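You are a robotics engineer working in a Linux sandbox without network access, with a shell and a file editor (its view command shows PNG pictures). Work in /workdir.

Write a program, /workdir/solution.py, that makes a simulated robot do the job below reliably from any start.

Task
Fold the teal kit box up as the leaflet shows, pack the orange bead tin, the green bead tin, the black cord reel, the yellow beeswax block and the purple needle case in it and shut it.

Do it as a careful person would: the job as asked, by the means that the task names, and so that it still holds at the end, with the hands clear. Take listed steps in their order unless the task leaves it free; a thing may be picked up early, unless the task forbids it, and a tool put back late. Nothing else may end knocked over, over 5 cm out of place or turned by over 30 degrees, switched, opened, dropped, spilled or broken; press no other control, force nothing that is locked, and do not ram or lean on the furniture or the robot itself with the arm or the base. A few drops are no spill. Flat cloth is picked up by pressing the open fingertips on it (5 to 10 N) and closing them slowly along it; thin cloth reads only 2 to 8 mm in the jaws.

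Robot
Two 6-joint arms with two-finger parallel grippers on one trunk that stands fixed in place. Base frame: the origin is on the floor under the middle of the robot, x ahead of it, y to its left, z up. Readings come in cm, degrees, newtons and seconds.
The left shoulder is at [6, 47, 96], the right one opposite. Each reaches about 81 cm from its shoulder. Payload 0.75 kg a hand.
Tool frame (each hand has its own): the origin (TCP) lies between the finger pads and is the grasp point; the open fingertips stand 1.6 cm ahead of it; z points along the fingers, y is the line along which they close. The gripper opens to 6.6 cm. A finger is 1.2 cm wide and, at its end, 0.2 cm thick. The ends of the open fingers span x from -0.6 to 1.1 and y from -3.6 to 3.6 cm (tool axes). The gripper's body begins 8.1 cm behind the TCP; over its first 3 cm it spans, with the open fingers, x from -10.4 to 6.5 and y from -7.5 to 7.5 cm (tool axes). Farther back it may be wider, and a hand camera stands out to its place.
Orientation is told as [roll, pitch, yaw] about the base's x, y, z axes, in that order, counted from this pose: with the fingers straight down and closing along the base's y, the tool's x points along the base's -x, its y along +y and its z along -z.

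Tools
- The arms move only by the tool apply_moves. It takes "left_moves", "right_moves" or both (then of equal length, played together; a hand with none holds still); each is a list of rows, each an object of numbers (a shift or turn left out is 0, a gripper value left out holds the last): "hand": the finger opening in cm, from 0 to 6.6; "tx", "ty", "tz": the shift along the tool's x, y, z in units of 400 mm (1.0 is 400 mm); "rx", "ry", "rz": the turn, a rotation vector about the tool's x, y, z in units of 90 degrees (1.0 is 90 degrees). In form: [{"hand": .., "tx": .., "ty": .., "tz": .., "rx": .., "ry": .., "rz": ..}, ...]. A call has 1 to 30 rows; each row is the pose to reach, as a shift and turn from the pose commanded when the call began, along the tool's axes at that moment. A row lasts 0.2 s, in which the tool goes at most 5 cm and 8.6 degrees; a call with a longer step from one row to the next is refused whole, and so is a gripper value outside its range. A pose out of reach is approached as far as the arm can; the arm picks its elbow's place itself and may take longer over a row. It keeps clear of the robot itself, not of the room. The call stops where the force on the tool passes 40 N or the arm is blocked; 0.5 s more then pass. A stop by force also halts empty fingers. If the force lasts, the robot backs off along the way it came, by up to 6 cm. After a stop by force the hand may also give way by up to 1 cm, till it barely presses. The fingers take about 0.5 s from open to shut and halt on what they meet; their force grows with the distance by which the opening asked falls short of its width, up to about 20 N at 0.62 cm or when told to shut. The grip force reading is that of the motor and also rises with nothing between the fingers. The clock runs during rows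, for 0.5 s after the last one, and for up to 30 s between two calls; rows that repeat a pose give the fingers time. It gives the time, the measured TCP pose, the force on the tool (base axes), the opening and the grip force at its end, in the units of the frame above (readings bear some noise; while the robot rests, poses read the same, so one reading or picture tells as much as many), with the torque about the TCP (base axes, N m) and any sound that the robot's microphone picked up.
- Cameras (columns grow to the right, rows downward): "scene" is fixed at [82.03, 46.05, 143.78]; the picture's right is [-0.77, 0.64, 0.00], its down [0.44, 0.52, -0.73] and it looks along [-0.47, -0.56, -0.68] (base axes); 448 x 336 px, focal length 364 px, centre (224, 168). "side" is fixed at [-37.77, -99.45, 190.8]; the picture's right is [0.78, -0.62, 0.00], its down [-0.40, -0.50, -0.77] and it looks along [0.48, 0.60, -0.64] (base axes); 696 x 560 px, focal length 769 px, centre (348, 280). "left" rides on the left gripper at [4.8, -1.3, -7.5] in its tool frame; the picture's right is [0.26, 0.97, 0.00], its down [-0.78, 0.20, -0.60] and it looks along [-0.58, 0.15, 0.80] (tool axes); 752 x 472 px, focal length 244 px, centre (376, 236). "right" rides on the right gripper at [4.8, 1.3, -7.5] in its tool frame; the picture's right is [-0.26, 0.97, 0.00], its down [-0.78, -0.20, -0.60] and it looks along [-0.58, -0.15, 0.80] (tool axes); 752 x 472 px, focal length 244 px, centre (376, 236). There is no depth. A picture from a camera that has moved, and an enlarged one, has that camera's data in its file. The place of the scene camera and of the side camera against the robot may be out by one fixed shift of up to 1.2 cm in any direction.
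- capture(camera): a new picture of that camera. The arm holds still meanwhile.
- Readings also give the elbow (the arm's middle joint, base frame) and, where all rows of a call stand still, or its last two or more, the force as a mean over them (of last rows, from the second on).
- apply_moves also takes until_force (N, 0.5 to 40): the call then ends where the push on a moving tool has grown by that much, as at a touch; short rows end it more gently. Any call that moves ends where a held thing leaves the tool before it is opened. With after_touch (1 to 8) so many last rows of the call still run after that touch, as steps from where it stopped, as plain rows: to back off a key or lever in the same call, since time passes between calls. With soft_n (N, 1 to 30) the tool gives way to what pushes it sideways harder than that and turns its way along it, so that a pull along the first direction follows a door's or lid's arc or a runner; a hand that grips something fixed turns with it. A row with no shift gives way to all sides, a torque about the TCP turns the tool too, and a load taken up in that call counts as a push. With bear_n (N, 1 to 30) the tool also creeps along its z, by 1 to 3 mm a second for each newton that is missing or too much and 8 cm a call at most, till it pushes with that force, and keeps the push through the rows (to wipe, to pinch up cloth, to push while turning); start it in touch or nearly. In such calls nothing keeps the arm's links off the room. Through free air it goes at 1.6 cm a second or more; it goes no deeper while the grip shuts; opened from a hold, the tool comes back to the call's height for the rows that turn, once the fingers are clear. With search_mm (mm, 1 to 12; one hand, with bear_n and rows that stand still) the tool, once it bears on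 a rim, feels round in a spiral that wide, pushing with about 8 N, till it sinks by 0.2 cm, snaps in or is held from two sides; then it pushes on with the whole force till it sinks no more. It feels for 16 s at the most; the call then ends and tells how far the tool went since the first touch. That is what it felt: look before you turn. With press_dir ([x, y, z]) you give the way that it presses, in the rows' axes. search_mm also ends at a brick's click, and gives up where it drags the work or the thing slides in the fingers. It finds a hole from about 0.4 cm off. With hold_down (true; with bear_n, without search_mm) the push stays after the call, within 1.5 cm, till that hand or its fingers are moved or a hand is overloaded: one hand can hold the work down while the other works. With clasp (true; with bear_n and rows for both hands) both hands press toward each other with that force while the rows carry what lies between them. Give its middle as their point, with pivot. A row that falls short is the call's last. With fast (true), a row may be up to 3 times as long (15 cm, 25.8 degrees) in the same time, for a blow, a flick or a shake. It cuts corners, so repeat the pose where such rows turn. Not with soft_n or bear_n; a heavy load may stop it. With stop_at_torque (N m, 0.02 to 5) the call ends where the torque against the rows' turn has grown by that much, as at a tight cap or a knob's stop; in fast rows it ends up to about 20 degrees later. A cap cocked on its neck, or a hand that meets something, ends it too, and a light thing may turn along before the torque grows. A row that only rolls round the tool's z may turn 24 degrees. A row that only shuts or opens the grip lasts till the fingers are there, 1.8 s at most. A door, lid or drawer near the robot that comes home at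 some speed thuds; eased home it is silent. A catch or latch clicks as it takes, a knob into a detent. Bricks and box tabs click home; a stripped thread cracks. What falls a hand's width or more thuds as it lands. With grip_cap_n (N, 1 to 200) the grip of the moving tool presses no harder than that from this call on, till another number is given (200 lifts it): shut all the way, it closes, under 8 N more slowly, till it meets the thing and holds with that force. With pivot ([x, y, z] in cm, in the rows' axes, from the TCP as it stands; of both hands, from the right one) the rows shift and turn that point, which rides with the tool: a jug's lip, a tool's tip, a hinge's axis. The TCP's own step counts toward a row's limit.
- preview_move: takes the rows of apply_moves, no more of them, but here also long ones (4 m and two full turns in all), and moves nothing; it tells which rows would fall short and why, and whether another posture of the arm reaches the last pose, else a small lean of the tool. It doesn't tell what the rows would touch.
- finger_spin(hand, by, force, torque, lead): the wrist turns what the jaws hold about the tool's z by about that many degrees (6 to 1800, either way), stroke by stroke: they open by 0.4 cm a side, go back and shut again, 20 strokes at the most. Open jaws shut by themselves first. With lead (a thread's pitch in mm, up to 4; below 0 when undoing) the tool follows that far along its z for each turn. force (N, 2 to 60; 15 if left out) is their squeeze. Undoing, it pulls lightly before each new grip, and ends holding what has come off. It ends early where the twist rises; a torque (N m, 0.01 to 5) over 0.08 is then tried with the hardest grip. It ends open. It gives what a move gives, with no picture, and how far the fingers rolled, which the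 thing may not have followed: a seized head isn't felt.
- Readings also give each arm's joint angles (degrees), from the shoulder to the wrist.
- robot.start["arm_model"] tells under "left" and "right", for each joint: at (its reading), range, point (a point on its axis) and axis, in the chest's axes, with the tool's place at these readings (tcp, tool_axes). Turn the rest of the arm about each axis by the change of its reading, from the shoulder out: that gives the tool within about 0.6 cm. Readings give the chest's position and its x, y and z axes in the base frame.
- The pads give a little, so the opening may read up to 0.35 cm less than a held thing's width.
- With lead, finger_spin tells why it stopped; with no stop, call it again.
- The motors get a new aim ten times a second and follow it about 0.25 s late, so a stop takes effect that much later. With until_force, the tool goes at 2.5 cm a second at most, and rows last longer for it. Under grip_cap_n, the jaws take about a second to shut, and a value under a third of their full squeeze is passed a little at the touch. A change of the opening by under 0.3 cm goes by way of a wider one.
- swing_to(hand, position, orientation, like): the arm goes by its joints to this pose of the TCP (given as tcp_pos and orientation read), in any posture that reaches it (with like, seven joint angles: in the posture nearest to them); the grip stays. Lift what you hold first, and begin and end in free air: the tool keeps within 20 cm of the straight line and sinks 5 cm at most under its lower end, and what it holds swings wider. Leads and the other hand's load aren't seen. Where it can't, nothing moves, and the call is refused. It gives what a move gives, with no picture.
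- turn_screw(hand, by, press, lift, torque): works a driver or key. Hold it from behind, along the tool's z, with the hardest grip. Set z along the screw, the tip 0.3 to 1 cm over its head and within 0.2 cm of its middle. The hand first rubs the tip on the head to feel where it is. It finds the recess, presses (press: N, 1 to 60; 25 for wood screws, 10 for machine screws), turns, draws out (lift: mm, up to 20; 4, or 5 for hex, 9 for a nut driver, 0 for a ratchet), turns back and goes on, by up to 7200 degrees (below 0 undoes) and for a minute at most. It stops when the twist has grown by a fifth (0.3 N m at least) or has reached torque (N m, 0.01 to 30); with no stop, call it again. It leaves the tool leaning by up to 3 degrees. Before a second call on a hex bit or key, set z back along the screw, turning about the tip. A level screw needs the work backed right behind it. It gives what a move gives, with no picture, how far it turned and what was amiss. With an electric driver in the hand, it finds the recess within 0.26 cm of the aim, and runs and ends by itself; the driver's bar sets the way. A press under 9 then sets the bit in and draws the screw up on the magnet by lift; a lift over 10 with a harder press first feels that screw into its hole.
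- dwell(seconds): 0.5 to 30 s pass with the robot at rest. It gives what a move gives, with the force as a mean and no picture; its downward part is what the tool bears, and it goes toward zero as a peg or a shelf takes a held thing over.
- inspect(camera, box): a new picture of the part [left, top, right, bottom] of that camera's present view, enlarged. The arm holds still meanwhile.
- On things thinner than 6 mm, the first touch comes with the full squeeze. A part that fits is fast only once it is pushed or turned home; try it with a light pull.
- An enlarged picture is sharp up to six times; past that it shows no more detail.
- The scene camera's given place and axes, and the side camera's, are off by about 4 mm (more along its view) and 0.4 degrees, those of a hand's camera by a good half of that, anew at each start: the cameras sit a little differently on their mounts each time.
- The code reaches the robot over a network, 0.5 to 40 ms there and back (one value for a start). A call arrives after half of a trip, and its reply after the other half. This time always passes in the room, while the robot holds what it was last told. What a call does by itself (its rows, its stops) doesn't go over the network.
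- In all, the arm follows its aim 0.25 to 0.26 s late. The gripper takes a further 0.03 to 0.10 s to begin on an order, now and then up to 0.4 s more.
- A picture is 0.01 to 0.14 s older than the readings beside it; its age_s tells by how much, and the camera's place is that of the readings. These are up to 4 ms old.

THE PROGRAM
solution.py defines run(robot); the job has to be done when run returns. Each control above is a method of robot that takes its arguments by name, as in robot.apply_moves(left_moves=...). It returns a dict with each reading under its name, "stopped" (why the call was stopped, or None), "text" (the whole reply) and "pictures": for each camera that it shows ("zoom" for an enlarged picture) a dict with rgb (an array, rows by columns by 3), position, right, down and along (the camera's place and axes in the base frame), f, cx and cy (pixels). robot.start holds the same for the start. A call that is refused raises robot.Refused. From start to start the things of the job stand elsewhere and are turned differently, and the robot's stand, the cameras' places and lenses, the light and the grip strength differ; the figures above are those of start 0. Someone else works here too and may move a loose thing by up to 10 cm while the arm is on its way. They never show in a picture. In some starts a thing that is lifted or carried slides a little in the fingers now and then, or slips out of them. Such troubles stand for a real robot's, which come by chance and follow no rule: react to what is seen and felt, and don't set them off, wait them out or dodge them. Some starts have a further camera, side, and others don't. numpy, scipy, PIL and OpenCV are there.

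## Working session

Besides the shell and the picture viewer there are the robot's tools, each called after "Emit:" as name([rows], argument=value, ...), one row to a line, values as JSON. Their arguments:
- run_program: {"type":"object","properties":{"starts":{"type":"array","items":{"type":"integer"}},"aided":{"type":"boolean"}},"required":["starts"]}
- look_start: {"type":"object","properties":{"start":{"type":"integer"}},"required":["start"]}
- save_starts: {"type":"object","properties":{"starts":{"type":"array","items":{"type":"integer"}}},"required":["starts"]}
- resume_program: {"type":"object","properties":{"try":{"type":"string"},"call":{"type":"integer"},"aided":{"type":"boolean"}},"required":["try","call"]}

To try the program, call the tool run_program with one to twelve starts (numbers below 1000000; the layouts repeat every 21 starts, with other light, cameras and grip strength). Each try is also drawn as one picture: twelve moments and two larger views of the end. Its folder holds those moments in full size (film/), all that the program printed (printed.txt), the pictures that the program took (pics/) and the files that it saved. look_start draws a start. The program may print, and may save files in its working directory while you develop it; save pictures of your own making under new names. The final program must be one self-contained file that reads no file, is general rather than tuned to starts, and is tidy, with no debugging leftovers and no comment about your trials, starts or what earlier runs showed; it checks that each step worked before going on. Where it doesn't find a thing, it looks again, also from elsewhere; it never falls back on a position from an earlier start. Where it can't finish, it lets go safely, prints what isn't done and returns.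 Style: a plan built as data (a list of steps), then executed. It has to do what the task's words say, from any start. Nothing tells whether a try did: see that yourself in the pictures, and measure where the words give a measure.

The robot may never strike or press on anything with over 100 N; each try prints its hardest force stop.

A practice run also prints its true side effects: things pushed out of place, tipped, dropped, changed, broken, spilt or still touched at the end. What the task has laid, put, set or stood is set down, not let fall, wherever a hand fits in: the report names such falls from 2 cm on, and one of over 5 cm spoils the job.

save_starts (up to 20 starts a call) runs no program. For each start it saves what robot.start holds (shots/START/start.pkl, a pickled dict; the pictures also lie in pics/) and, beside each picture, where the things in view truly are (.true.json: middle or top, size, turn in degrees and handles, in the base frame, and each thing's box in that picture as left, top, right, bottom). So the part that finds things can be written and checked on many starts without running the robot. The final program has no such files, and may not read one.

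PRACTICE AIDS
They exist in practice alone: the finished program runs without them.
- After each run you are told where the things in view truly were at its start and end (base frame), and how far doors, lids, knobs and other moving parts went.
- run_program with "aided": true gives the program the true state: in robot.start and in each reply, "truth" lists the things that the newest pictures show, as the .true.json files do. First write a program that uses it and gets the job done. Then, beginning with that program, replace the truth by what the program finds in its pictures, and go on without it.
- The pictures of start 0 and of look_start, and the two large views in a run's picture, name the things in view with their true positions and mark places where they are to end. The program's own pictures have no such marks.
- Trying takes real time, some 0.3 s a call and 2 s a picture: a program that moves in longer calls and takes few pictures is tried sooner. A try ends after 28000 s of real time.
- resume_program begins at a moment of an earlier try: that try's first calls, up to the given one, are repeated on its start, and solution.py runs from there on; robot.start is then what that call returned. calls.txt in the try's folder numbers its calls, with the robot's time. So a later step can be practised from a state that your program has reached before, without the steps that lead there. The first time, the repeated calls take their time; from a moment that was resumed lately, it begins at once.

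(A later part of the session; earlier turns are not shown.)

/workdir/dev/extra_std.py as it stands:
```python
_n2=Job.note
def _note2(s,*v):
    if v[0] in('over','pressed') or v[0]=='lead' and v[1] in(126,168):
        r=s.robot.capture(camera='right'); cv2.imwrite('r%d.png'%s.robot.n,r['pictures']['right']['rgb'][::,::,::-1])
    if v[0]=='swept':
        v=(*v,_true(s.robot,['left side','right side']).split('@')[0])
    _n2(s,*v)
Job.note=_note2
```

Emit:
run_program(starts=[9,17,29,35], aided=true)

```text
start 9: the program ran to its end; ended at 356 s after 240 calls; force stops 0; side effects: none; picture: runs/097_start9/film.png
truly, at the start (base frame, cm): teal kit box middle [37.9, 7.4, 74.1], turned -82.0 degrees; orange bead tin middle [39.0, -19.6, 75.0], turned 92.0 degrees; teal kit box inside top [38.1, 7.4, 74.3], turned -82.0 degrees; green bead tin middle [28.4, -14.0, 75.0], turned 93.0 degrees; black cord reel middle [47.0, -20.6, 75.1], turned -157.0 degrees; yellow beeswax block middle [52.5, -11.2, 74.9], turned -32.0 degrees; purple needle case middle [38.1, -11.8, 74.8], turned -72.0 degrees; teal kit box front wall middle [29.4, 6.2, 74.1], turned to -0.0 degrees (shut 90.0, open 0.0); teal kit box wall top middle [27.0, 5.8, 74.1], turned to -0.0 degrees (shut 90.0, open 0.0); teal kit box right side middle [39.4, -3.4, 74.1], turned to 0.0 degrees (shut 90.0, open 0.0); teal kit box inner wall middle [24.5, 5.5, 74.1], turned to 0.0 degrees (shut 90.0, open 0.0); teal kit box right front ear middle [30.7, -4.5, 74.1], turned to -0.0 degrees (shut 90.0, open 0.0); teal kit box back wall middle [46.4, 8.5, 74.1], turned to -0.0 degrees (shut 90.0, open 0.0); teal kit box left side middle [36.4, 18.1, 74.1], turned to 0.0 degrees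 (shut 90.0, open 0.0); teal kit box left front ear middle [27.7, 16.8, 74.1], turned to -0.0 degrees (shut 90.0, open 0.0); teal kit box right back ear middle [47.8, -2.2, 74.1], turned to 0.0 degrees (shut 90.0, open 0.0)
truly, at the end (base frame, cm): teal kit box middle [40.2, 15.0, 74.1], turned -51.0 degrees; orange bead tin middle [39.0, -19.6, 75.0], turned 92.0 degrees; teal kit box inside top [40.3, 15.1, 74.3], turned -51.0 degrees; green bead tin middle [28.4, -14.0, 75.0], turned 93.0 degrees; black cord reel middle [47.0, -20.6, 75.1], turned -157.0 degrees; yellow beeswax block middle [52.5, -11.2, 74.9], turned -32.0 degrees; purple needle case middle [38.1, -11.8, 74.8], turned -72.0 degrees; teal kit box wall top middle [31.5, 8.1, 74.2], turned to 0.0 degrees (shut 90.0, open 0.0); teal kit box inner wall middle [29.6, 6.5, 74.2], turned to 0.0 degrees (shut 90.0, open 0.0); teal kit box front wall middle [33.5, 9.6, 74.2], turned to 0.2 degrees (shut 90.0, open 0.0); teal kit box right front ear middle [40.1, 1.1, 74.2], turned to 0.3 degrees (shut 90.0, open 0.0); teal kit box left front ear middle [26.5, 17.9, 74.2], turned to 0.2 degrees (shut 90.0, open 0.0); teal kit box right side middle [46.9, 6.6, 74.2], turned to 0.3 degrees (shut 90.0, open 0.0); teal kit box left side middle [33.4, 23.4, 74.2], turned to 0.3 degrees (shut 90.0, open 0.0); teal kit box back wall middle [46.8, 20.4, 74.2], turned to 0.1 degrees (shut 90.0, open 0.0); teal kit box right back ear middle [53.5, 11.9, 74.2], turned to 0.3 degrees (shut 90.0, open 0.0)
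truly, parts that move: teal kit box front wall turns from 90 (shut) to 0 (open) degrees: -0 at the start, -0 to 0.2 on the way, 0.2 at the end; teal kit box wall top turns from 90 (shut) to 0 (open) degrees: -0 at the start, -0 to -0 on the way, 0 at the end; teal kit box right side turns from 90 (shut) to 0 (open) degrees: 0 at the start, 0 to 0.3 on the way, 0.3 at the end; teal kit box inner wall turns from 90 (shut) to 0 (open) degrees: 0 at the start, 0 to 0 on the way, 0 at the end; teal kit box right front ear turns from 90 (shut) to 0 (open) degrees: -0 at the start, -0 to 0.3 on the way, 0.3 at the end; teal kit box back wall turns from 90 (shut) to 0 (open) degrees: -0 at the start, -0 to 0.2 on the way, 0.1 at the end; teal kit box left side turns from 90 (shut) to 0 (open) degrees: 0 at the start, -0.1 to 0.4 on the way, 0.3 at the end; teal kit box left front ear turns from 90 (shut) to 0 (open) degrees: -0 at the start, -0 to 0.2 on the way, 0.2 at the end
FL34 FL68 ! BW-0 ! BW-1 ! BW-1 ! LID3 TROUBLE the lid doesn't stay as it should | calls 240 t 356 real 346 cpu 43

start 17: the program ran to its end; ended at 474 s after 319 calls; force stops 0; side effects: none; picture: runs/097_start17/film.png
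truly, at the start (base frame, cm): teal kit box middle [36.7, 18.8, 74.1], turned -72.0 degrees; orange bead tin middle [35.0, 0.7, 75.0], turned -65.0 degrees; teal kit box inside top [36.9, 18.8, 74.3], turned -72.0 degrees; green bead tin middle [55.7, 1.8, 75.0], turned 150.0 degrees; black cord reel middle [38.3, -9.7, 75.1], turned 60.0 degrees; yellow beeswax block middle [28.9, -7.4, 74.9], turned 60.0 degrees; purple needle case middle [48.2, -5.2, 74.8], turned 25.0 degrees; teal kit box front wall middle [28.5, 16.2, 74.1], turned to -0.0 degrees (shut 90.0, open 0.0); teal kit box wall top middle [26.2, 15.4, 74.1], turned to -0.0 degrees (shut 90.0, open 0.0); teal kit box inner wall middle [23.8, 14.7, 74.1], turned to 0.0 degrees (shut 90.0, open 0.0); teal kit box right front ear middle [31.6, 5.8, 74.1], turned to -0.0 degrees (shut 90.0, open 0.0); teal kit box right side middle [40.0, 8.5, 74.1], turned to 0.0 degrees (shut 90.0, open 0.0); teal kit box left front ear middle [25.0, 26.4, 74.1], turned to -0.0 degrees (shut 90.0, open 0.0); teal kit box left side middle [33.4, 29.1, 74.1], turned to 0.0 degrees (shut 90.0, open 0.0); teal kit box back wall middle [44.9, 21.4, 74.1], turned to -0.0 degrees (shut 90.0, open 0.0); teal kit box right back ear middle [48.1, 11.1, 74.1], turned to 0.0 degrees (shut 90.0, open 0.0)
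truly, at the end (base frame, cm): teal kit box middle [33.6, 7.3, 74.1], turned -7.0 degrees; orange bead tin middle [43.8, -9.8, 75.0], turned -70.0 degrees; teal kit box inside top [33.6, 7.5, 74.3], turned -7.0 degrees; green bead tin middle [55.7, 1.8, 75.0], turned 150.0 degrees; black cord reel middle [51.3, 5.4, 75.1], turned 62.0 degrees; yellow beeswax block middle [56.5, -10.0, 74.9], turned 179.0 degrees; purple needle case middle [48.2, -5.2, 74.8], turned 25.0 degrees; teal kit box lid flap middle [35.1, 19.6, 89.2], turned to 90.0 degrees (shut 90.0, open 0.0); teal kit box lid middle [35.0, 18.4, 83.2], turned to 1.0 degrees (shut 90.0, open 0.0); teal kit box left lid wing middle [25.3, 19.7, 83.4], turned to 0.2 degrees (shut 90.0, open 0.0); teal kit box right lid wing middle [44.7, 17.3, 83.5], turned to 0.5 degrees (shut 90.0, open 0.0); teal kit box back wall middle [34.5, 14.7, 76.1], turned to 61.8 degrees (shut 90.0, open 0.0); teal kit box left back ear middle [23.9, 17.1, 74.2], turned to 0.4 degrees (shut 90.0, open 0.0); teal kit box left side middle [22.9, 8.7, 74.2], turned to 0.4 degrees (shut 90.0, open 0.0); teal kit box right back ear middle [45.3, 14.5, 74.2], turned to 0.3 degrees (shut 90.0, open 0.0); teal kit box right side middle [44.3, 6.0, 74.2], turned to 0.3 degrees (shut 90.0, open 0.0)
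truly, parts that move: teal kit box front wall turns from 90 (shut) to 0 (open) degrees: -0 at the start, -0 to 8.8 on the way, 0.7 at the end; teal kit box wall top turns from 90 (shut) to 0 (open) degrees: -0 at the start, -0.1 to -0 on the way, -0 at the end; teal kit box inner wall turns from 90 (shut) to 0 (open) degrees: 0 at the start, 0 to 0 on the way, 0 at the end; teal kit box right front ear turns from 90 (shut) to 0 (open) degrees: -0 at the start, -0 to 8.2 on the way, 1.1 at the end; teal kit box right side turns from 90 (shut) to 0 (open) degrees: 0 at the start, -0.2 to 0.5 on the way, 0.3 at the end; teal kit box left front ear turns from 90 (shut) to 0 (open) degrees: -0 at the start, -0 to 1.3 on the way, 1.2 at the end; teal kit box left side turns from 90 (shut) to 0 (open) degrees: 0 at the start, 0 to 0.5 on the way, 0.4 at the end; teal kit box back wall turns from 90 (shut) to 0 (open) degrees: -0 at the start, -0.1 to 107 on the way, 61.8 at the end
FL24 FL67 BW41 g=2.41
bend: 6.59/0/53 4.76/0/54 3.98/1/83 3.98/0/74 3.98/0/76 3.98/0/76 3.59/1/84 3.24/1/99 2.57/2/110 2.57/2/110 2.26/2/106 2.50/2/118
A: 2.46/3/129 2.46/2/135 2.50/2/137 2.46/2/137 2.50/2/138 2.50/2/138 2.50/2/138 2.50/2/138 2.50/2/138
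B same: 2.46/2/138 2.50/2/138 2.46/2/139 2.50/2/139 2.50/2/139 2.50/2/139 2.50/2/139 2.50/2/139
A redo: 2.81/2/134 2.42/3/141 2.26/3/144 2.22/3/148 2.46/1/142 2.46/2/141 2.46/2/141 2.46/2/141 2.46/2/141 2.46/2/141
C cap6: 2.46/2/140 2.46/2/140 2.46/2/140 2.46/2/140 2.46/2/140 2.46/2/140 2.46/2/140 2.46/2/140
C redo: 2.81/1/135 2.50/2/141 2.46/2/141 2.46/2/140 2.46/1/140 2.46/2/140 2.46/1/140 2.46/2/140 2.46/1/140 2.46/2/140
A redo: 2.61/3/140 2.73/2/137 2.77/1/136 2.18/2/147 2.77/2/137 2.69/1/138 2.73/1/137 2.54/2/142 2.34/2/144 2.77/2/136
E 0 cap1: 2.34/1/143 2.30/2/143 2.34/2/142 2.30/1/142 2.34/2/142 2.34/2/142 2.34/2/142 2.34/2/142 2.34/2/142
E 0 cap2: 2.30/1/142 2.34/2/142 2.30/2/142 2.34/2/142 2.34/2/142 2.34/2/142 2.34/2/142 2.34/2/142
E 0 cap3: 1.99/2/148 1.99/2/148 1.99/2/148 1.79/4/153 1.79/4/153 1.79/4/153 1.79/5/153 1.79/4/153
 ! LID4 TROUBLE the lid doesn't stay as it should | calls 319 t 474 real 498 cpu 37

start 29: the program ran to its end; ended at 225 s after 148 calls; force stops 1, the hardest at 40 N; side effects: none; picture: runs/097_start29/film.png
truly, at the start (base frame, cm): teal kit box middle [44.7, 16.5, 74.1], turned -168.0 degrees; orange bead tin middle [41.9, -20.4, 75.0], turned -39.0 degrees; teal kit box inside top [44.7, 16.4, 74.3], turned -168.0 degrees; green bead tin middle [35.8, -13.6, 75.0], turned 60.0 degrees; black cord reel middle [48.5, -15.3, 75.1], turned 62.0 degrees; yellow beeswax block middle [28.3, -16.6, 74.9], turned 92.0 degrees; purple needle case middle [55.7, -14.9, 74.8], turned -139.0 degrees; teal kit box right back ear middle [36.0, 5.9, 74.1], turned to 0.0 degrees (shut 90.0, open 0.0); teal kit box right side middle [34.1, 14.2, 74.1], turned to 0.0 degrees (shut 90.0, open 0.0); teal kit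 box right lid wing middle [38.8, -2.1, 74.1], turned to 0.0 degrees (shut 90.0, open 0.0); teal kit box back wall middle [46.5, 8.2, 74.1], turned to -0.0 degrees (shut 90.0, open 0.0); teal kit box lid middle [48.3, 0.3, 74.1], turned to 0.0 degrees (shut 90.0, open 0.0); teal kit box right front ear middle [32.3, 22.8, 74.1], turned to -0.0 degrees (shut 90.0, open 0.0); teal kit box front wall middle [42.9, 24.9, 74.1], turned to -0.0 degrees (shut 90.0, open 0.0); teal kit box lid flap middle [49.9, -7.1, 74.1], turned to 0.0 degrees (shut 90.0, open 0.0); teal kit box wall top middle [42.3, 27.3, 74.1], turned to 0.0 degrees (shut 90.0, open 0.0)
truly, at the end (base frame, cm): teal kit box middle [38.7, 21.0, 74.2], turned -123.0 degrees; orange bead tin middle [41.9, -20.4, 75.0], turned -39.0 degrees; teal kit box inside top [38.8, 20.9, 74.3], turned -123.0 degrees; green bead tin middle [35.8, -13.6, 75.0], turned 60.0 degrees; black cord reel middle [48.5, -15.3, 75.1], turned 62.0 degrees; yellow beeswax block middle [28.3, -16.6, 74.9], turned 92.0 degrees; purple needle case middle [55.7, -14.9, 74.8], turned -139.0 degrees; teal kit box right side middle [32.9, 11.8, 74.2], turned to 0.1 degrees (shut 90.0, open 0.0); teal kit box right back ear middle [40.1, 7.3, 74.2], turned to 0.1 degrees (shut 90.0, open 0.0); teal kit box right front ear middle [25.5, 16.6, 74.2], turned to 0.2 degrees (shut 90.0, open 0.0); teal kit box right lid wing middle [47.7, 3.6, 74.2], turned to 0.2 degrees (shut 90.0, open 0.0); teal kit box back wall middle [45.9, 16.3, 74.2], turned to 0.0 degrees (shut 90.0, open 0.0); teal kit box lid middle [52.7, 12.0, 74.1], turned to 0.0 degrees (shut 90.0, open 0.0); teal kit box front wall middle [31.5, 25.6, 74.2], turned to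 -0.1 degrees (shut 90.0, open 0.0); teal kit box wall top middle [29.4, 26.9, 74.2], turned to -0.1 degrees (shut 90.0, open 0.0); teal kit box lid flap middle [58.2, 8.5, 75.7], turned to 67.6 degrees (shut 90.0, open 0.0)
truly, parts that move: teal kit box right back ear turns from 90 (shut) to 0 (open) degrees: 0 at the start, -0.1 to 0.2 on the way, 0.1 at the end; teal kit box right side turns from 90 (shut) to 0 (open) degrees: 0 at the start, -0.1 to 0.1 on the way, 0.1 at the end; teal kit box right lid wing turns from 90 (shut) to 0 (open) degrees: 0 at the start, 0 to 0.2 on the way, 0.2 at the end; teal kit box back wall turns from 90 (shut) to 0 (open) degrees: -0 at the start, -0.1 to -0 on the way, 0 at the end; teal kit box lid turns from 90 (shut) to 0 (open) degrees: 0 at the start, 0 to 0 on the way, 0 at the end; teal kit box right front ear turns from 90 (shut) to 0 (open) degrees: -0 at the start, -0 to 0.2 on the way, 0.2 at the end; teal kit box front wall turns from 90 (shut) to 0 (open) degrees: -0 at the start, -0.1 to 0.3 on the way, -0.1 at the end; teal kit box lid flap turns from 90 (shut) to 0 (open) degrees: 0 at the start, 0 to 131.9 on the way, 67.6 at the end
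FL31 FL67 ! BW0 ! BW1 ! LID-2 TROUBLE the lid doesn't stay as it should | calls 148 t 225 real 223 cpu 31

start 35: the program ran to its end; ended at 243 s after 169 calls; force stops 1, the hardest at 44 N; side effects: none; picture: runs/097_start35/film.png
truly, at the start (base frame, cm): teal kit box middle [34.4, 11.7, 74.1], turned -104.0 degrees; orange bead tin middle [36.0, -17.4, 75.0], turned -5.0 degrees; teal kit box inside top [34.6, 11.6, 74.3], turned -104.0 degrees; green bead tin middle [54.9, -18.4, 75.0], turned 14.0 degrees; black cord reel middle [27.7, -5.8, 75.1], turned -71.0 degrees; yellow beeswax block middle [27.3, -20.0, 74.9], turned 158.0 degrees; purple needle case middle [47.8, -20.7, 74.8], turned 73.0 degrees; teal kit box front wall middle [26.1, 13.7, 74.1], turned to -0.0 degrees (shut 90.0, open 0.0); teal kit box back wall middle [42.8, 9.6, 74.1], turned to -0.0 degrees (shut 90.0, open 0.0); teal kit box wall top middle [23.7, 14.3, 74.1], turned to -0.0 degrees (shut 90.0, open 0.0); teal kit box right side middle [31.9, 1.1, 74.1], turned to 0.0 degrees (shut 90.0, open 0.0); teal kit box left side middle [37.0, 22.2, 74.1], turned to 0.0 degrees (shut 90.0, open 0.0); teal kit box inner wall middle [21.3, 14.8, 74.1], turned to 0.0 degrees (shut 90.0, open 0.0); teal kit box right front ear middle [23.4, 3.2, 74.1], turned to -0.0 degrees (shut 90.0, open 0.0); teal kit box left front ear middle [28.4, 24.2, 74.1], turned to -0.0 degrees (shut 90.0, open 0.0); teal kit box right back ear middle [40.2, -0.8, 74.1], turned to 0.0 degrees (shut 90.0, open 0.0)
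truly, at the end (base frame, cm): teal kit box middle [35.1, 10.9, 74.2], turned -5.0 degrees; orange bead tin middle [36.0, -17.4, 75.0], turned -5.0 degrees; teal kit box inside top [35.1, 11.1, 74.3], turned -5.0 degrees; green bead tin middle [54.9, -18.4, 75.0], turned 14.0 degrees; black cord reel middle [41.5, -20.2, 75.1], turned -66.0 degrees; yellow beeswax block middle [27.3, -20.0, 74.9], turned 158.0 degrees; purple needle case middle [47.8, -20.7, 74.8], turned 73.0 degrees; teal kit box left back ear middle [25.1, 20.4, 74.2], turned to 0.2 degrees (shut 90.0, open 0.0); teal kit box back wall middle [35.9, 19.5, 74.2], turned to -1.4 degrees (shut 90.0, open 0.0); teal kit box left lid wing middle [26.9, 28.7, 74.2], turned to 1.2 degrees (shut 90.0, open 0.0); teal kit box lid middle [36.6, 27.5, 74.1], turned to 1.0 degrees (shut 90.0, open 0.0); teal kit box left side middle [24.3, 11.9, 74.2], turned to 0.1 degrees (shut 90.0, open 0.0); teal kit box lid flap middle [37.3, 34.8, 75.0], turned to 29.5 degrees (shut 90.0, open 0.0); teal kit box right back ear middle [46.6, 18.4, 74.2], turned to -0.0 degrees (shut 90.0, open 0.0); teal kit box right lid wing middle [46.4, 26.8, 74.2], turned to 0.3 degrees (shut 90.0, open 0.0); teal kit box right side middle [45.8, 9.9, 74.2], turned to 0.1 degrees (shut 90.0, open 0.0)
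truly, parts that move: teal kit box front wall turns from 90 (shut) to 0 (open) degrees: -0 at the start, -0 to 1.2 on the way, 1.2 at the end; teal kit box back wall turns from 90 (shut) to 0 (open) degrees: -0 at the start, -1.4 to 0.1 on the way, -1.4 at the end; teal kit box wall top turns from 90 (shut) to 0 (open) degrees: -0 at the start, -0 to -0 on the way, 0 at the end; teal kit box right side turns from 90 (shut) to 0 (open) degrees: 0 at the start, 0 to 0.2 on the way, 0.1 at the end; teal kit box left side turns from 90 (shut) to 0 (open) degrees: 0 at the start, 0 to 0.1 on the way, 0.1 at the end; teal kit box inner wall turns from 90 (shut) to 0 (open) degrees: 0 at the start, 0 to 0 on the way, 0 at the end; teal kit box right front ear turns from 90 (shut) to 0 (open) degrees: -0 at the start, -0 to 1.2 on the way, 1.2 at the end; teal kit box left front ear turns from 90 (shut) to 0 (open) degrees: -0 at the start, -0 to 0.2 on the way, 0.2 at the end
FL25 FL67 ! BW1 ! BW1 ! LID-3 TROUBLE the lid doesn't stay as it should | calls 169 t 243 real 233 cpu 24
```

```bash
cd /workdir && cp dev/extra_std.py dev/extra.py && wc -l src/* && grep -n "^class \|^def " src/d_tasks.py src/e_job.py src/c_room.py
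```

```text
   350 src/a_core.py
   341 src/b_box.py
   268 src/c_room.py
   676 src/d_tasks.py
   570 src/e_job.py
  2205 total
src/d_tasks.py:5:class Section:
src/d_tasks.py:35:def along_card(*links, face=CARD / 2):
src/d_tasks.py:50:def sprung_back(peak):
src/d_tasks.py:55:class Task:
src/d_tasks.py:73:class Fold(Task):
src/d_tasks.py:213:class WallTop(Fold):
src/d_tasks.py:235:class Ear(Task):
src/d_tasks.py:287:class BackEar(Ear):
src/d_tasks.py:304:class SteadiedTask(Task):
src/d_tasks.py:345:class FrontTask(SteadiedTask):
src/d_tasks.py:350:class RaiseFront(FrontTask):
src/d_tasks.py:379:class RollOver(FrontTask):
src/d_tasks.py:463:class BackTask(SteadiedTask):
src/d_tasks.py:467:class RaiseBack(BackTask):
src/d_tasks.py:513:class Shut(BackTask):
src/d_tasks.py:626:class Pack(Task):
src/d_tasks.py:653:def side_panel(side):
src/d_tasks.py:658:def wing(side):
src/d_tasks.py:663:def make_plan():
src/e_job.py:11:def grid_links():
src/e_job.py:30:def handles(box):
src/e_job.py:43:def trailing(hold):
src/e_job.py:55:class Job:
src/e_job.py:561:def run(robot):
src/c_room.py:5:class Thing(NamedTuple):
src/c_room.py:41:def grid_points(corner, shape, cell, height):
src/c_room.py:46:class TopView:
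src/c_room.py:72:def disc(outer, inner=-1.0):
src/c_room.py:79:def spot_thing(thing, top, allowed):
src/c_room.py:91:def measure_thing(thing, view, near, bare):
src/c_room.py:112:def block(xs, ys, zs):
src/c_room.py:116:def finger_backs(width):
src/c_room.py:131:def lookup(image, points):
src/c_room.py:136:def distance_to(points, others):
src/c_room.py:140:class Room:
src/c_room.py:217:def clear_of_fingers(side, local):
src/c_room.py:227:def zoom_box(arm, points):
src/c_room.py:237:class Lookouts:
```

```bash
cd /workdir && awk '/^class Shut/,0' src/d_tasks.py
```

```text
class Shut(BackTask):
    """Pushes the lid over from behind, pinches the flap in under it, leads it down into the box and presses it home.

    The flap is bent in while the lid stands upright, as the back wall would give way to that later.
    A pinch is the flap's angle and how far from their crease the flap and the lid are touched.
    """
    name, outcome, tries, looks = 'lid', {'back wall': 89, 'lid': 93, 'flap': 86}, 6, 2
    STEEP, PUSH, FIRST, HOLDING = 93, 3, (2.8, 1.7), (128, 2.4, 2.8)
    BENDING = ((90, 2.8, 2.2), (112, 2.7, 2.6), HOLDING)
    HOME = (((-11.9, 5.15), (-9.1, 6.0)), ((-12.8, 5.3), (-9.15, 5.4)), ((-12.9, 5.4), (-9.2, 4.6)))

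    def done(self, job):
        return 78 < job.box['back wall'] < 95 and self.direction(job.box) > 174

    @staticmethod
    def direction(box):
        return box['back wall'] + box['lid']

    def tucked(self, box):
        """Only the flap in the box keeps the lid this low."""
        return self.direction(box) > 150

    @staticmethod
    def links(box, direction):
        """The back wall and the lid when the lid is pushed round to a direction."""
        wall, lid = box['back wall'], box['lid']
        wall = min(90, wall + (direction - wall - lid) * 1.15 / (1 + 0.7 * (18 + lid) / (18 + wall)))
        return (4.35, wall), (11.8, direction - wall)

    def pinch(self, section, direction, pinch=HOLDING):
        (flap, on_flap, on_lid), links = pinch, self.links(section.box, direction)
        outer = along_card(*links, (-on_lid, 0))
        line = outer - along_card(*links, (on_flap, flap))
        return section.outer(outer, bearing(line), norm(line), self.PUSH)

    def behind(self, section, direction):
        """The outer fingertip is behind the lid, and the flap between the open fingers."""
        links = self.links(section.box, direction)
        spot = along_card(*links, (-2.6, 0)) if direction > 90 else along_card(*links) - (0, 2.6)
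        return section.outer(spot, np.interp(direction, [70, self.STEEP, self.STEEP + 40], [0, -44, -4]), WIDE)

    def left_course(self, section):
        return [self.behind(section, 42).shifted(UP * 9), *[self.behind(section, angle) for angle in (42, 70, self.STEEP)],
                self.pinch(section, self.STEEP, (60, *self.FIRST)), *[self.pinch(section, angle) for angle in (self.STEEP, 144, 168)],
                section.astride(*self.HOME[-1])]

    def course(self, box, flip):
        if self.tucked(box):
            return {'left': [self.section(box, flip).astride(*self.HOME[-1]).shifted(UP * height) for height in (6, 0)]}
        return super().course(box, flip)

    def attempt(self, job, flip):
        if not self.tucked(job.box):
            return super().attempt(job, flip)
        section = self.section(job.box, flip)
        job.travel(job.left, section.astride(*self.HOME[1]).shifted(UP * 7))
        job.left.move(section.astride(*self.HOME[1]).shifted(UP * 3))
        self.press_home(job, section, self.HOME[1:])
        return self.outcome

    def bend_flap(self, job, section, direction):
        """Gets the flap and the lid between the fingertips, bent so far that they don't slip out."""
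        arm, first = job.left, (np.clip(section.box['flap'] - 4, 35, 66), *self.FIRST)
        spot, tilt = along_card(*self.links(section.box, direction), (-self.FIRST[1], 0)), direction - 147
        arm.settle(section.outer(spot, tilt, WIDE), within=0.2, tries=1)
        arm.move(section.outer(spot, tilt, 5.6), section.outer(spot, tilt, 4.8), hold=1)
        pinches = densify([first, *self.BENDING], (4, 0.17, 0.2))
        give = np.interp([pinch[0] for pinch in pinches], [first[0], 110], [0, 0.018 * section.box['lid']])
        ways = [self.pinch(section, direction, pinch).shifted(-UP * sink) for pinch, sink in zip(pinches, give)]
        narrowest = ways[-1].grip - 0.15
        grips = narrowest + np.round((np.minimum.accumulate([way.grip for way in ways]) - narrowest - 0.05) / GRIP_STEP) * GRIP_STEP
        for part in np.array_split(np.arange(len(ways)), 6):
            arm.settle(*[ways[i].opened(grips[i]) for i in part], within=0.25, tries=1)
            job.note('bend', section.tips(arm))
            if arm.squeeze > 10:
                raise Trouble("the flap's edge is caught on a finger")

    def lead(self, job, section, first, last):
        arm = job.left
        arm.settle(*[self.pinch(section, angle).opened(None) for angle in np.linspace(first, last, 7)], within=0.25, tries=1)
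        job.note('lead', last, section.tips(arm))
        if not 0.8 < arm.squeeze < 12 or norm(arm.where(arm.way.tip).point - arm.way.point) > 1:
            raise Trouble("the lid doesn't follow the fingers")

    @staticmethod
    def press_home(job, section, stages):
        arm = job.left
        for spots in stages:
            arm.settle(section.astride(*spots, press=4), within=0.25, tries=1, step=1.2)
            job.note('home', section.tips(arm))
        arm.move(arm.way.shifted(-UP * 0.4).pushing(-UP * 11), hold=2)
        arm.wait(8)
        job.note('pressed', section.tips(arm))
        arm.move(arm.way.shifted(UP * 1.5).pushing(ZERO), hold=1)
        arm.rise(18)

    def work(self, job, section):
        arm, first = job.left, self.direction(job.box)
        steep = max(self.STEEP, first + 8)
        start = self.behind(section, first).shifted(section.out * np.interp(first, [70, 95], [1.4, 0.6]))
        job.travel(arm, start.shifted(-10 * start.rot[:, 2]), alone=False)
        arm.move(start)
        arm.settle(*[self.behind(section, angle) for angle in np.linspace(first, steep, 16)], within=0.15, tries=2)
        job.note('over', section.tips(arm))
        self.bend_flap(job, section, steep)
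        self.lead(job, section, steep, 126)
        self.lead(job, section, 126, 144)
        self.leave(job, 18)
        self.lead(job, section, 144, 158)
        self.lead(job, section, 158, 168)
        self.press_home(job, section, self.HOME)


class Pack(Task):
    """Puts a thing in its slot, by way of a spot on the table if no hand reaches both."""
    tries, patience = 8, 3

    def __init__(self, thing):
        self.thing, self.name = thing, thing.name

    def done(self, job):
        return job.inside(self.thing)

    def attempt(self, job, _):
        thing, (x, y, angle) = self.thing, self.thing.slot
        slots = np.array([(*job.box.at(x, y)[:2], job.box.place[2] + angle + half, 0) for half in (0, 180)])
        if not job.transfer(thing, slots, CARD):
            spots = job.free_spots(thing, job.box.points(FACES))
            spots[:, 3] += (norm(spots[:, :2] - (33, job.box.place[1] - 4), axis=1) / 4
                            - 4 * np.clip(job.onward(thing, spots[:, :3], slots[:, :3]), -4, 2)
                            + 20 * (norm(spots[:, :2] - job.things[thing][:2], axis=1) < 2))
            if not job.transfer(thing, spots, 0):
                raise Trouble(f'no hand can take the {self.name}')
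        return {}

    def review(self, job):
        if self.thing not in job.spot({self.thing, *filter(job.inside, THINGS)}, job.views, 2.2):
            job.seek(self.thing)


def side_panel(side):
    sign = -1 if side == 'left' else 1
    return Fold(f'{side} side', (8.65 * sign, 0), (sign, 0), 4.35, 152, 83)


def wing(side):
    sign = -1 if side == 'left' else 1
    return Fold(f'{side} wing', (8.2 * sign, 18), (sign, 0), 3.55, 159, 87)


def make_plan():
    """The leaflet's steps and the packing; within a step the order is free."""
    return [
        ('raise the sides', [side_panel(side) for side in SIDES]),
        ('turn the ears in', [Ear(side, 'front') for side in SIDES] + [Ear(side, 'back', 70) for side in SIDES]),
        ('crease the wall top', [WallTop()]),
        ('raise the front wall', [RaiseFront()]),
        ('roll the inner wall over', [RollOver()]),
        ('turn the wings and the flap in', [wing(side) for side in SIDES]
         + [Fold('flap', (0, 22.55), (0, 1), 3.6, 132, 60)] + [BackEar(side) for side in SIDES]),
        ('raise the back wall', [RaiseBack()]),
        ('pack the five things', [Pack(thing) for thing in THINGS]),
        ('shut the lid', [Shut()]),
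    ]
```

```bash
cd /workdir && cat src/a_core.py
```

```text
"""Folds a flat mailer box, packs five things in it and shuts it.

The left hand folds; the right hand steadies the box and fetches far things. A model of the
box (its place and the angle of every crease) is fitted to the hand cameras' pictures after
each step, and a step is repeated until the model shows that it is done.
Lengths are in cm, angles in degrees (joint angles in radians), forces in newtons.
"""
import re
from itertools import cycle
from typing import NamedTuple

import cv2
import numpy as np
from scipy import ndimage, sparse
from scipy.sparse import csgraph
from scipy.spatial import KDTree
from scipy.spatial.transform import Rotation

# ---------------------------------------------------------------- geometry

TABLE = 74.0
CARD = 0.28
X, Y, UP = np.eye(3)
ZERO = np.zeros(3)
norm = np.linalg.norm


class Trouble(Exception):
    """A step can't be carried out as things stand."""


def sin(angle):
    return np.sin(np.radians(angle))


def cos(angle):
    return np.cos(np.radians(angle))


def heading(angle):
    return np.array([cos(angle), sin(angle)])


def bearing(vector):
    return np.degrees(np.arctan2(vector[1], vector[0]))


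def wrap(angle, half=180.0):
    return (angle + half) % (2 * half) - half


def turn(vector):
    """Rotation matrices of rotation vectors in degrees."""
    return Rotation.from_rotvec(np.radians(vector)).as_matrix()


def turn_between(first, second):
    """The rotation vector, in the first frame's axes, that leads to the second."""
    return np.degrees(Rotation.from_matrix(first.T @ second).as_rotvec())


def aim_tool(along, closing):
    """Tool axes with the fingers along one direction, closing along another."""
    z = along / norm(along)
    y = closing - z * (closing @ z)
    y = y / norm(y)
    return np.column_stack([np.cross(y, z), y, z])


def level(angle):
    return np.array([cos(angle), sin(angle), 0])


def on_table(place, height=0.0):
    return np.array([place[0], place[1], TABLE + height])


def densify(table, steps):
    """Rows between those of a table, so that no column changes by more than its step."""
    table, rows = np.array(table, float), []
    for first, last in zip(table, table[1:]):
        count = int(np.ceil(max(abs(last - first) / steps)))
        rows += list(np.linspace(first, last, count + 1)[:-1])
    return rows + [table[-1]]


# ---------------------------------------------------------------- the arms

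SHOULDER = {'left': np.array([6.0, 47, 96]), 'right': np.array([6.0, -47, 96])}
UPPER_ARM = np.array([5.955, 0, 30])
FOREARM = 30.0
HAND = 19.97
FLANGE = np.array([[0, 0, 1.0], [0, 1, 0], [-1, 0, 0]])
FINGERS_DOWN = np.diag([-1.0, 1, -1])
JOINT_LOW = np.radians([-172, -101, 5, -172, 12, -172])
JOINT_HIGH = np.radians([172, 68, 175, 172, 124, 172])
JOINT_STIFFNESS = np.array([80, 160, 240, 60, 200, 10.0])
JOINT_FRICTION = np.radians([0.27, 0.79, 0.44, 0.13, 0.1, 0.32])
JOINT_SAG = np.radians([0, 0.17, 0.18, 1.1, 0.3, 0])
TIP = 1.69
TIPS = UP * TIP
WIDE, GRIP_STEP = 6.6, 0.4  # a much smaller change of the opening would go by way of a wider one


def forward(side, q):
    """TCP, tool axes, and a point and the direction of each joint's axis."""
    frames = [np.eye(3)]
    for axis, angle in zip((UP, Y, Y, X, Y, X), np.degrees(q) - [0, 0, 90, 0, 0, 0]):
        frames.append(frames[-1] @ turn(axis * angle))
    shoulder = SHOULDER[side]
    elbow = shoulder + frames[2] @ UPPER_ARM
    wrist = elbow + frames[3][:, 0] * FOREARM
    axes = np.array([frame[:, i] for frame, i in zip(frames, (2, 1, 1, 0, 1, 0))])
    points = np.array([shoulder, shoulder, elbow, wrist, wrist, wrist])
    return wrist + frames[6][:, 0] * HAND, frames[6] @ FLANGE, points, axes


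def inverse(side, tcp, rot):
    """Joint angles and the wrist's distance from the shoulder, for one pose or many."""
    w = tcp - rot[..., 2] * HAND - SHOULDER[side]
    upper, slant = norm(UPPER_ARM), np.arctan2(UPPER_ARM[0], UPPER_ARM[2])
    stretch = norm(w, axis=-1)
    d = np.clip(stretch, 5, upper + FOREARM - 0.01)
    waist = np.arctan2(w[..., 1], w[..., 0])
    lift = (np.arctan2(norm(w[..., :2], axis=-1), w[..., 2]) - slant
            - np.arccos((upper ** 2 + d ** 2 - FOREARM ** 2) / (2 * upper * d)))
    elbow = np.pi + slant - np.arccos((upper ** 2 + FOREARM ** 2 - d ** 2) / (2 * upper * FOREARM))
    forearm = Rotation.from_euler('ZY', np.stack([waist, lift + elbow - np.pi / 2], -1)).as_matrix()
    m = np.swapaxes(forearm, -1, -2) @ rot @ FLANGE.T
    return np.stack([waist, lift, elbow, np.arctan2(m[..., 1, 0], -m[..., 2, 0]),
                     np.arccos(np.clip(m[..., 0, 0], -1, 1)),
                     np.arctan2(m[..., 0, 1], m[..., 0, 2])], -1), stretch


class Way(NamedTuple):
    """A waypoint: the point `tip` of the tool is at `point` and pushes with `force`."""
    point: np.ndarray
    rot: np.ndarray
    tip: np.ndarray = TIPS
    grip: float = None
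    force: np.ndarray = ZERO

    @property
    def tcp(self):
        return self.point - self.rot @ self.tip

    def shifted(self, by):
        return self._replace(point=self.point + by)

    def pushing(self, force):
        return self._replace(force=force)

    def opened(self, grip):
        return self._replace(grip=grip)

    def placed(self, place):
        """This waypoint when what it belongs to is moved from the origin to (x, y, yaw)."""
        axes = turn(UP * place[2])
        return self._replace(point=axes @ self.point + [place[0], place[1], 0], rot=axes @ self.rot)


def between(first, last, step, angle):
    """Evenly spaced waypoints that lead from one to another."""
    start = first.tcp + first.rot @ last.tip
    spin = turn_between(first.rot, last.rot)
    count = int(np.ceil(max(norm(last.point - start) / step, norm(spin) / angle,
                            norm(last.force - first.force) / 6, 0.5)))
    return [Way(start + (last.point - start) * t, first.rot @ turn(spin * t), last.tip, last.grip,
                first.force + (last.force - first.force) * t)
            for t in np.arange(1, count + 1) / count]


class Arm:
    """One arm, driven in true coordinates: zero errors, sag, friction and give are allowed for."""

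    def __init__(self, robot, side):
        self.robot, self.side, self.reply = robot, side, robot.start
        self.signs = np.array([-1, 1, 1, -1, 1, -1]) if side == 'left' else np.ones(6)
        self.errors = np.zeros(12)  # six joint zeros, then the camera's shift and turn
        self.heard, self.grip, self.other = [], WIDE, None
        tcp, rot = self.read_pose()
        picture = robot.start['pictures'][side]
        self.mount = rot.T @ (picture['position'] - tcp), rot.T @ camera_axes(picture)
        self.take_stock()

    def read_pose(self):
        angles = self.reply[self.side + '_orientation']
        rot = Rotation.from_euler('xyz', angles, degrees=True).as_matrix() @ FINGERS_DOWN
        return np.array(self.reply[self.side + '_tcp_pos']), rot

    @property
    def joints(self):
        return inverse(self.side, *self.read_pose())[0] + self.errors[:6]

    @property
    def width(self):
        return self.reply[self.side + '_gripper_width']

    @property
    def squeeze(self):
        return self.reply[self.side + '_gripper_force']

    @property
    def load(self):
        return self.reply[self.side + '_contact_force'][2]

    def where(self, tip=TIPS):
        """The waypoint at which the tool really is."""
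        tcp, rot = forward(self.side, self.joints)[:2]
        return Way(tcp + rot @ tip, rot, tip)

    def take_stock(self):
        """Starts anew from the measured pose, as the robot does after a stop."""
        self.way, self.goal, self.sent = self.where(), self.joints, Way(*self.read_pose(), ZERO)
        self.sliding, self.trim = np.zeros(6), np.zeros(6)

    def command(self, way, follow=True):
        """The pose to order so that the tool comes to rest at this waypoint."""
        q = inverse(self.side, way.tcp, way.rot)[0] + self.trim
        _, rot, points, axes = forward(self.side, q)
        torque = np.sum(axes * np.cross(way.point - points, way.force), 1) / 100
        if follow:
            self.sliding = np.clip(self.sliding + wrap(np.degrees(q - self.goal)) / 0.15, -1, 1)
            if norm(way.force) > 1:
                self.sliding[1:3] = np.clip(torque[1:3] / 0.6, -1, 1)
        self.goal = q
        masses = ((0.8, (points[1] + points[2]) / 2, 2), (0.7, 0.45 * points[2] + 0.55 * points[3], 3),
                  (0.75, points[3] + rot @ [-1, 0, 7], 6))
        weight = sum(mass * np.sum(axes * np.cross(centre - points, -UP), 1) * (np.arange(6) < carriers)
                     for mass, centre, carriers in masses) * 0.0981
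        order = (q - self.errors[:6] + JOINT_FRICTION * self.sliding - JOINT_SAG * weight
                 + torque / JOINT_STIFFNESS)
        return Way(*forward(self.side, order)[:2], ZERO, way.grip)

    def call(self, name, **arguments):
        self.reply = getattr(self.robot, name)(**arguments)
        self.heard.append(str(self.reply.get('heard')))
        return self.reply['stopped']

    def swing(self, way):
        """Goes by the joints to a waypoint in free air."""
        self.goal, self.trim = self.joints, np.zeros(6)
        order = self.command(way)
        angles = Rotation.from_matrix(order.rot @ FINGERS_DOWN).as_euler('xyz', degrees=True)
        like = np.degrees(np.insert(self.goal * self.signs, 2, 0))
        try:
            stopped = self.call('swing_to', hand=self.side, position=order.point.tolist(),
                                orientation=angles.tolist(), like=like.tolist())
        except self.robot.Refused as refusal:
            self.take_stock()
            raise Trouble(f'the {self.side} arm finds no way: {refusal}')
        self.way, self.sent = way, order
        if stopped:
            self.take_stock()
            raise Trouble(stopped)

    def send(self, orders, **options):
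        """Plays ordered poses as rows; a stop because the jaws lost touch is no mishap."""
        steps, last = [], self.sent
        for order in orders:
            steps += between(last, order, 4.7, 8.2)
            last = order
        while steps:
            rows, batch, steps = [], steps[:30], steps[30:]
            for order in batch:
                shift = self.sent.rot.T @ (order.point - self.sent.point) / 40
                spin = turn_between(self.sent.rot, order.rot) / 90
                rows.append(dict(zip(('tx', 'ty', 'tz', 'rx', 'ry', 'rz'), map(float, (*shift, *spin)))))
                if order.grip is not None and abs(order.grip - self.grip) > 0.34 * (0 < order.grip < WIDE):
                    self.grip = rows[-1]['hand'] = float(np.clip(order.grip, 0, WIDE))
            if 'bear_n' in options:
                options.update(press_dir=(self.sent.rot.T @ -UP).tolist(), hold_down=True)
            stopped = self.call('apply_moves', **{self.side + '_moves': rows}, **options)
            self.sent = batch[-1]
            if stopped:
                row, load = re.search(r'row (\d+)', stopped), self.other.load
                self.grip, self.other.reply = np.inf, self.reply
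                if not (row and 'held thing' in stopped):
                    self.take_stock()
                    self.other.take_stock()
                    raise Trouble(stopped)
                self.other.press_again(load)
                self.sent, rest = Way(*self.read_pose(), ZERO), batch[int(row[1]) - 1:] + steps
                if 'bear_n' in options:
                    rest = [order.shifted(UP * (self.sent.point - rest[0].point)[2]) for order in rest + rest[-1:] * 3]
                steps = between(self.sent, rest[0], 4.7, 8.2) + rest[1:]

    def press_again(self, load):
        """Takes up its push again after a stop of the other arm has ended it."""
        self.sent = Way(*self.read_pose(), ZERO)
        for count in range(2 * (norm(self.way.force) > 1)):
            if count and self.load > load - 3:
                break
            self.sent = self.sent.shifted(UP * count * min(1.5, (load - self.load) / 7))
            self.send([self.command(self.way, False)] * 2)

    def spread(self, ways, step, angle):
        path = []
        for way in ways:
            path += between(path[-1] if path else self.way, way, step, angle)
        return path

    def move(self, *ways, hold=0, step=2.5, angle=6, **options):
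        """Follows waypoints in straight lines and stays for `hold` more rows."""
        path = self.spread(ways, step, angle)
        orders = [self.command(way) for way in path]
        self.way = path[-1]
        self.send(orders + orders[-1:] * hold, **options)

    def bear(self, *ways, press, pull=ZERO, hold=0, **options):
        """Follows waypoints while the robot keeps the tool pressed down with a set force."""
        before, force = self.way.force, pull - UP * press
        path = self.spread([way.pushing(before) for way in ways], 3, 6)
        path += path[-1:] * hold
        orders = []
        for i, way in enumerate(path):
            plain = self.command(way, False)
            order = self.command(way.pushing(before + (force - before) * min(1, (i + 1) / min(3, len(path)))), False)
            orders.append(order.shifted(UP * (plain.point - order.point + (plain.rot - order.rot) @ way.tip)[2]))
        self.send(orders, bear_n=press, **options)
        last = path[-1]
        self.way = last.shifted(UP * (self.where(last.tip).point - last.point)[2]).pushing(force)
        self.sent = self.command(self.way)

    def settle(self, *ways, within=0.1, tries=3, **options):
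        """Moves to a waypoint, then corrects what the readings show to be left over."""
        self.move(*ways, hold=1, **options)
        way = self.way
        for _ in range(tries):
            if norm(way.point - self.where(way.tip).point) < within:
                break
            left_over = inverse(self.side, way.tcp, way.rot)[0] - self.joints
            self.trim = np.clip(self.trim + 0.8 * left_over, -0.05, 0.05)
            self.move(way, hold=1)

    def rise(self, height):
        """Lets go, lifts the fingertips to this height over the table and opens the hand."""
        way = self.way.pushing(ZERO).opened(min(WIDE, self.width + 0.9))
        lift = max(0, TABLE + height - way.point[2])
        self.move(way, way.shifted(UP * lift * 0.7), way.shifted(UP * lift).opened(WIDE),
                  step=3, hold=1, grip_cap_n=200)

    def wait(self, seconds):
        self.call('dwell', seconds=seconds)


def camera_axes(picture):
    axes = np.column_stack([picture['right'], picture['down'], picture['along']])
    return Rotation.from_matrix(axes).as_matrix()
```

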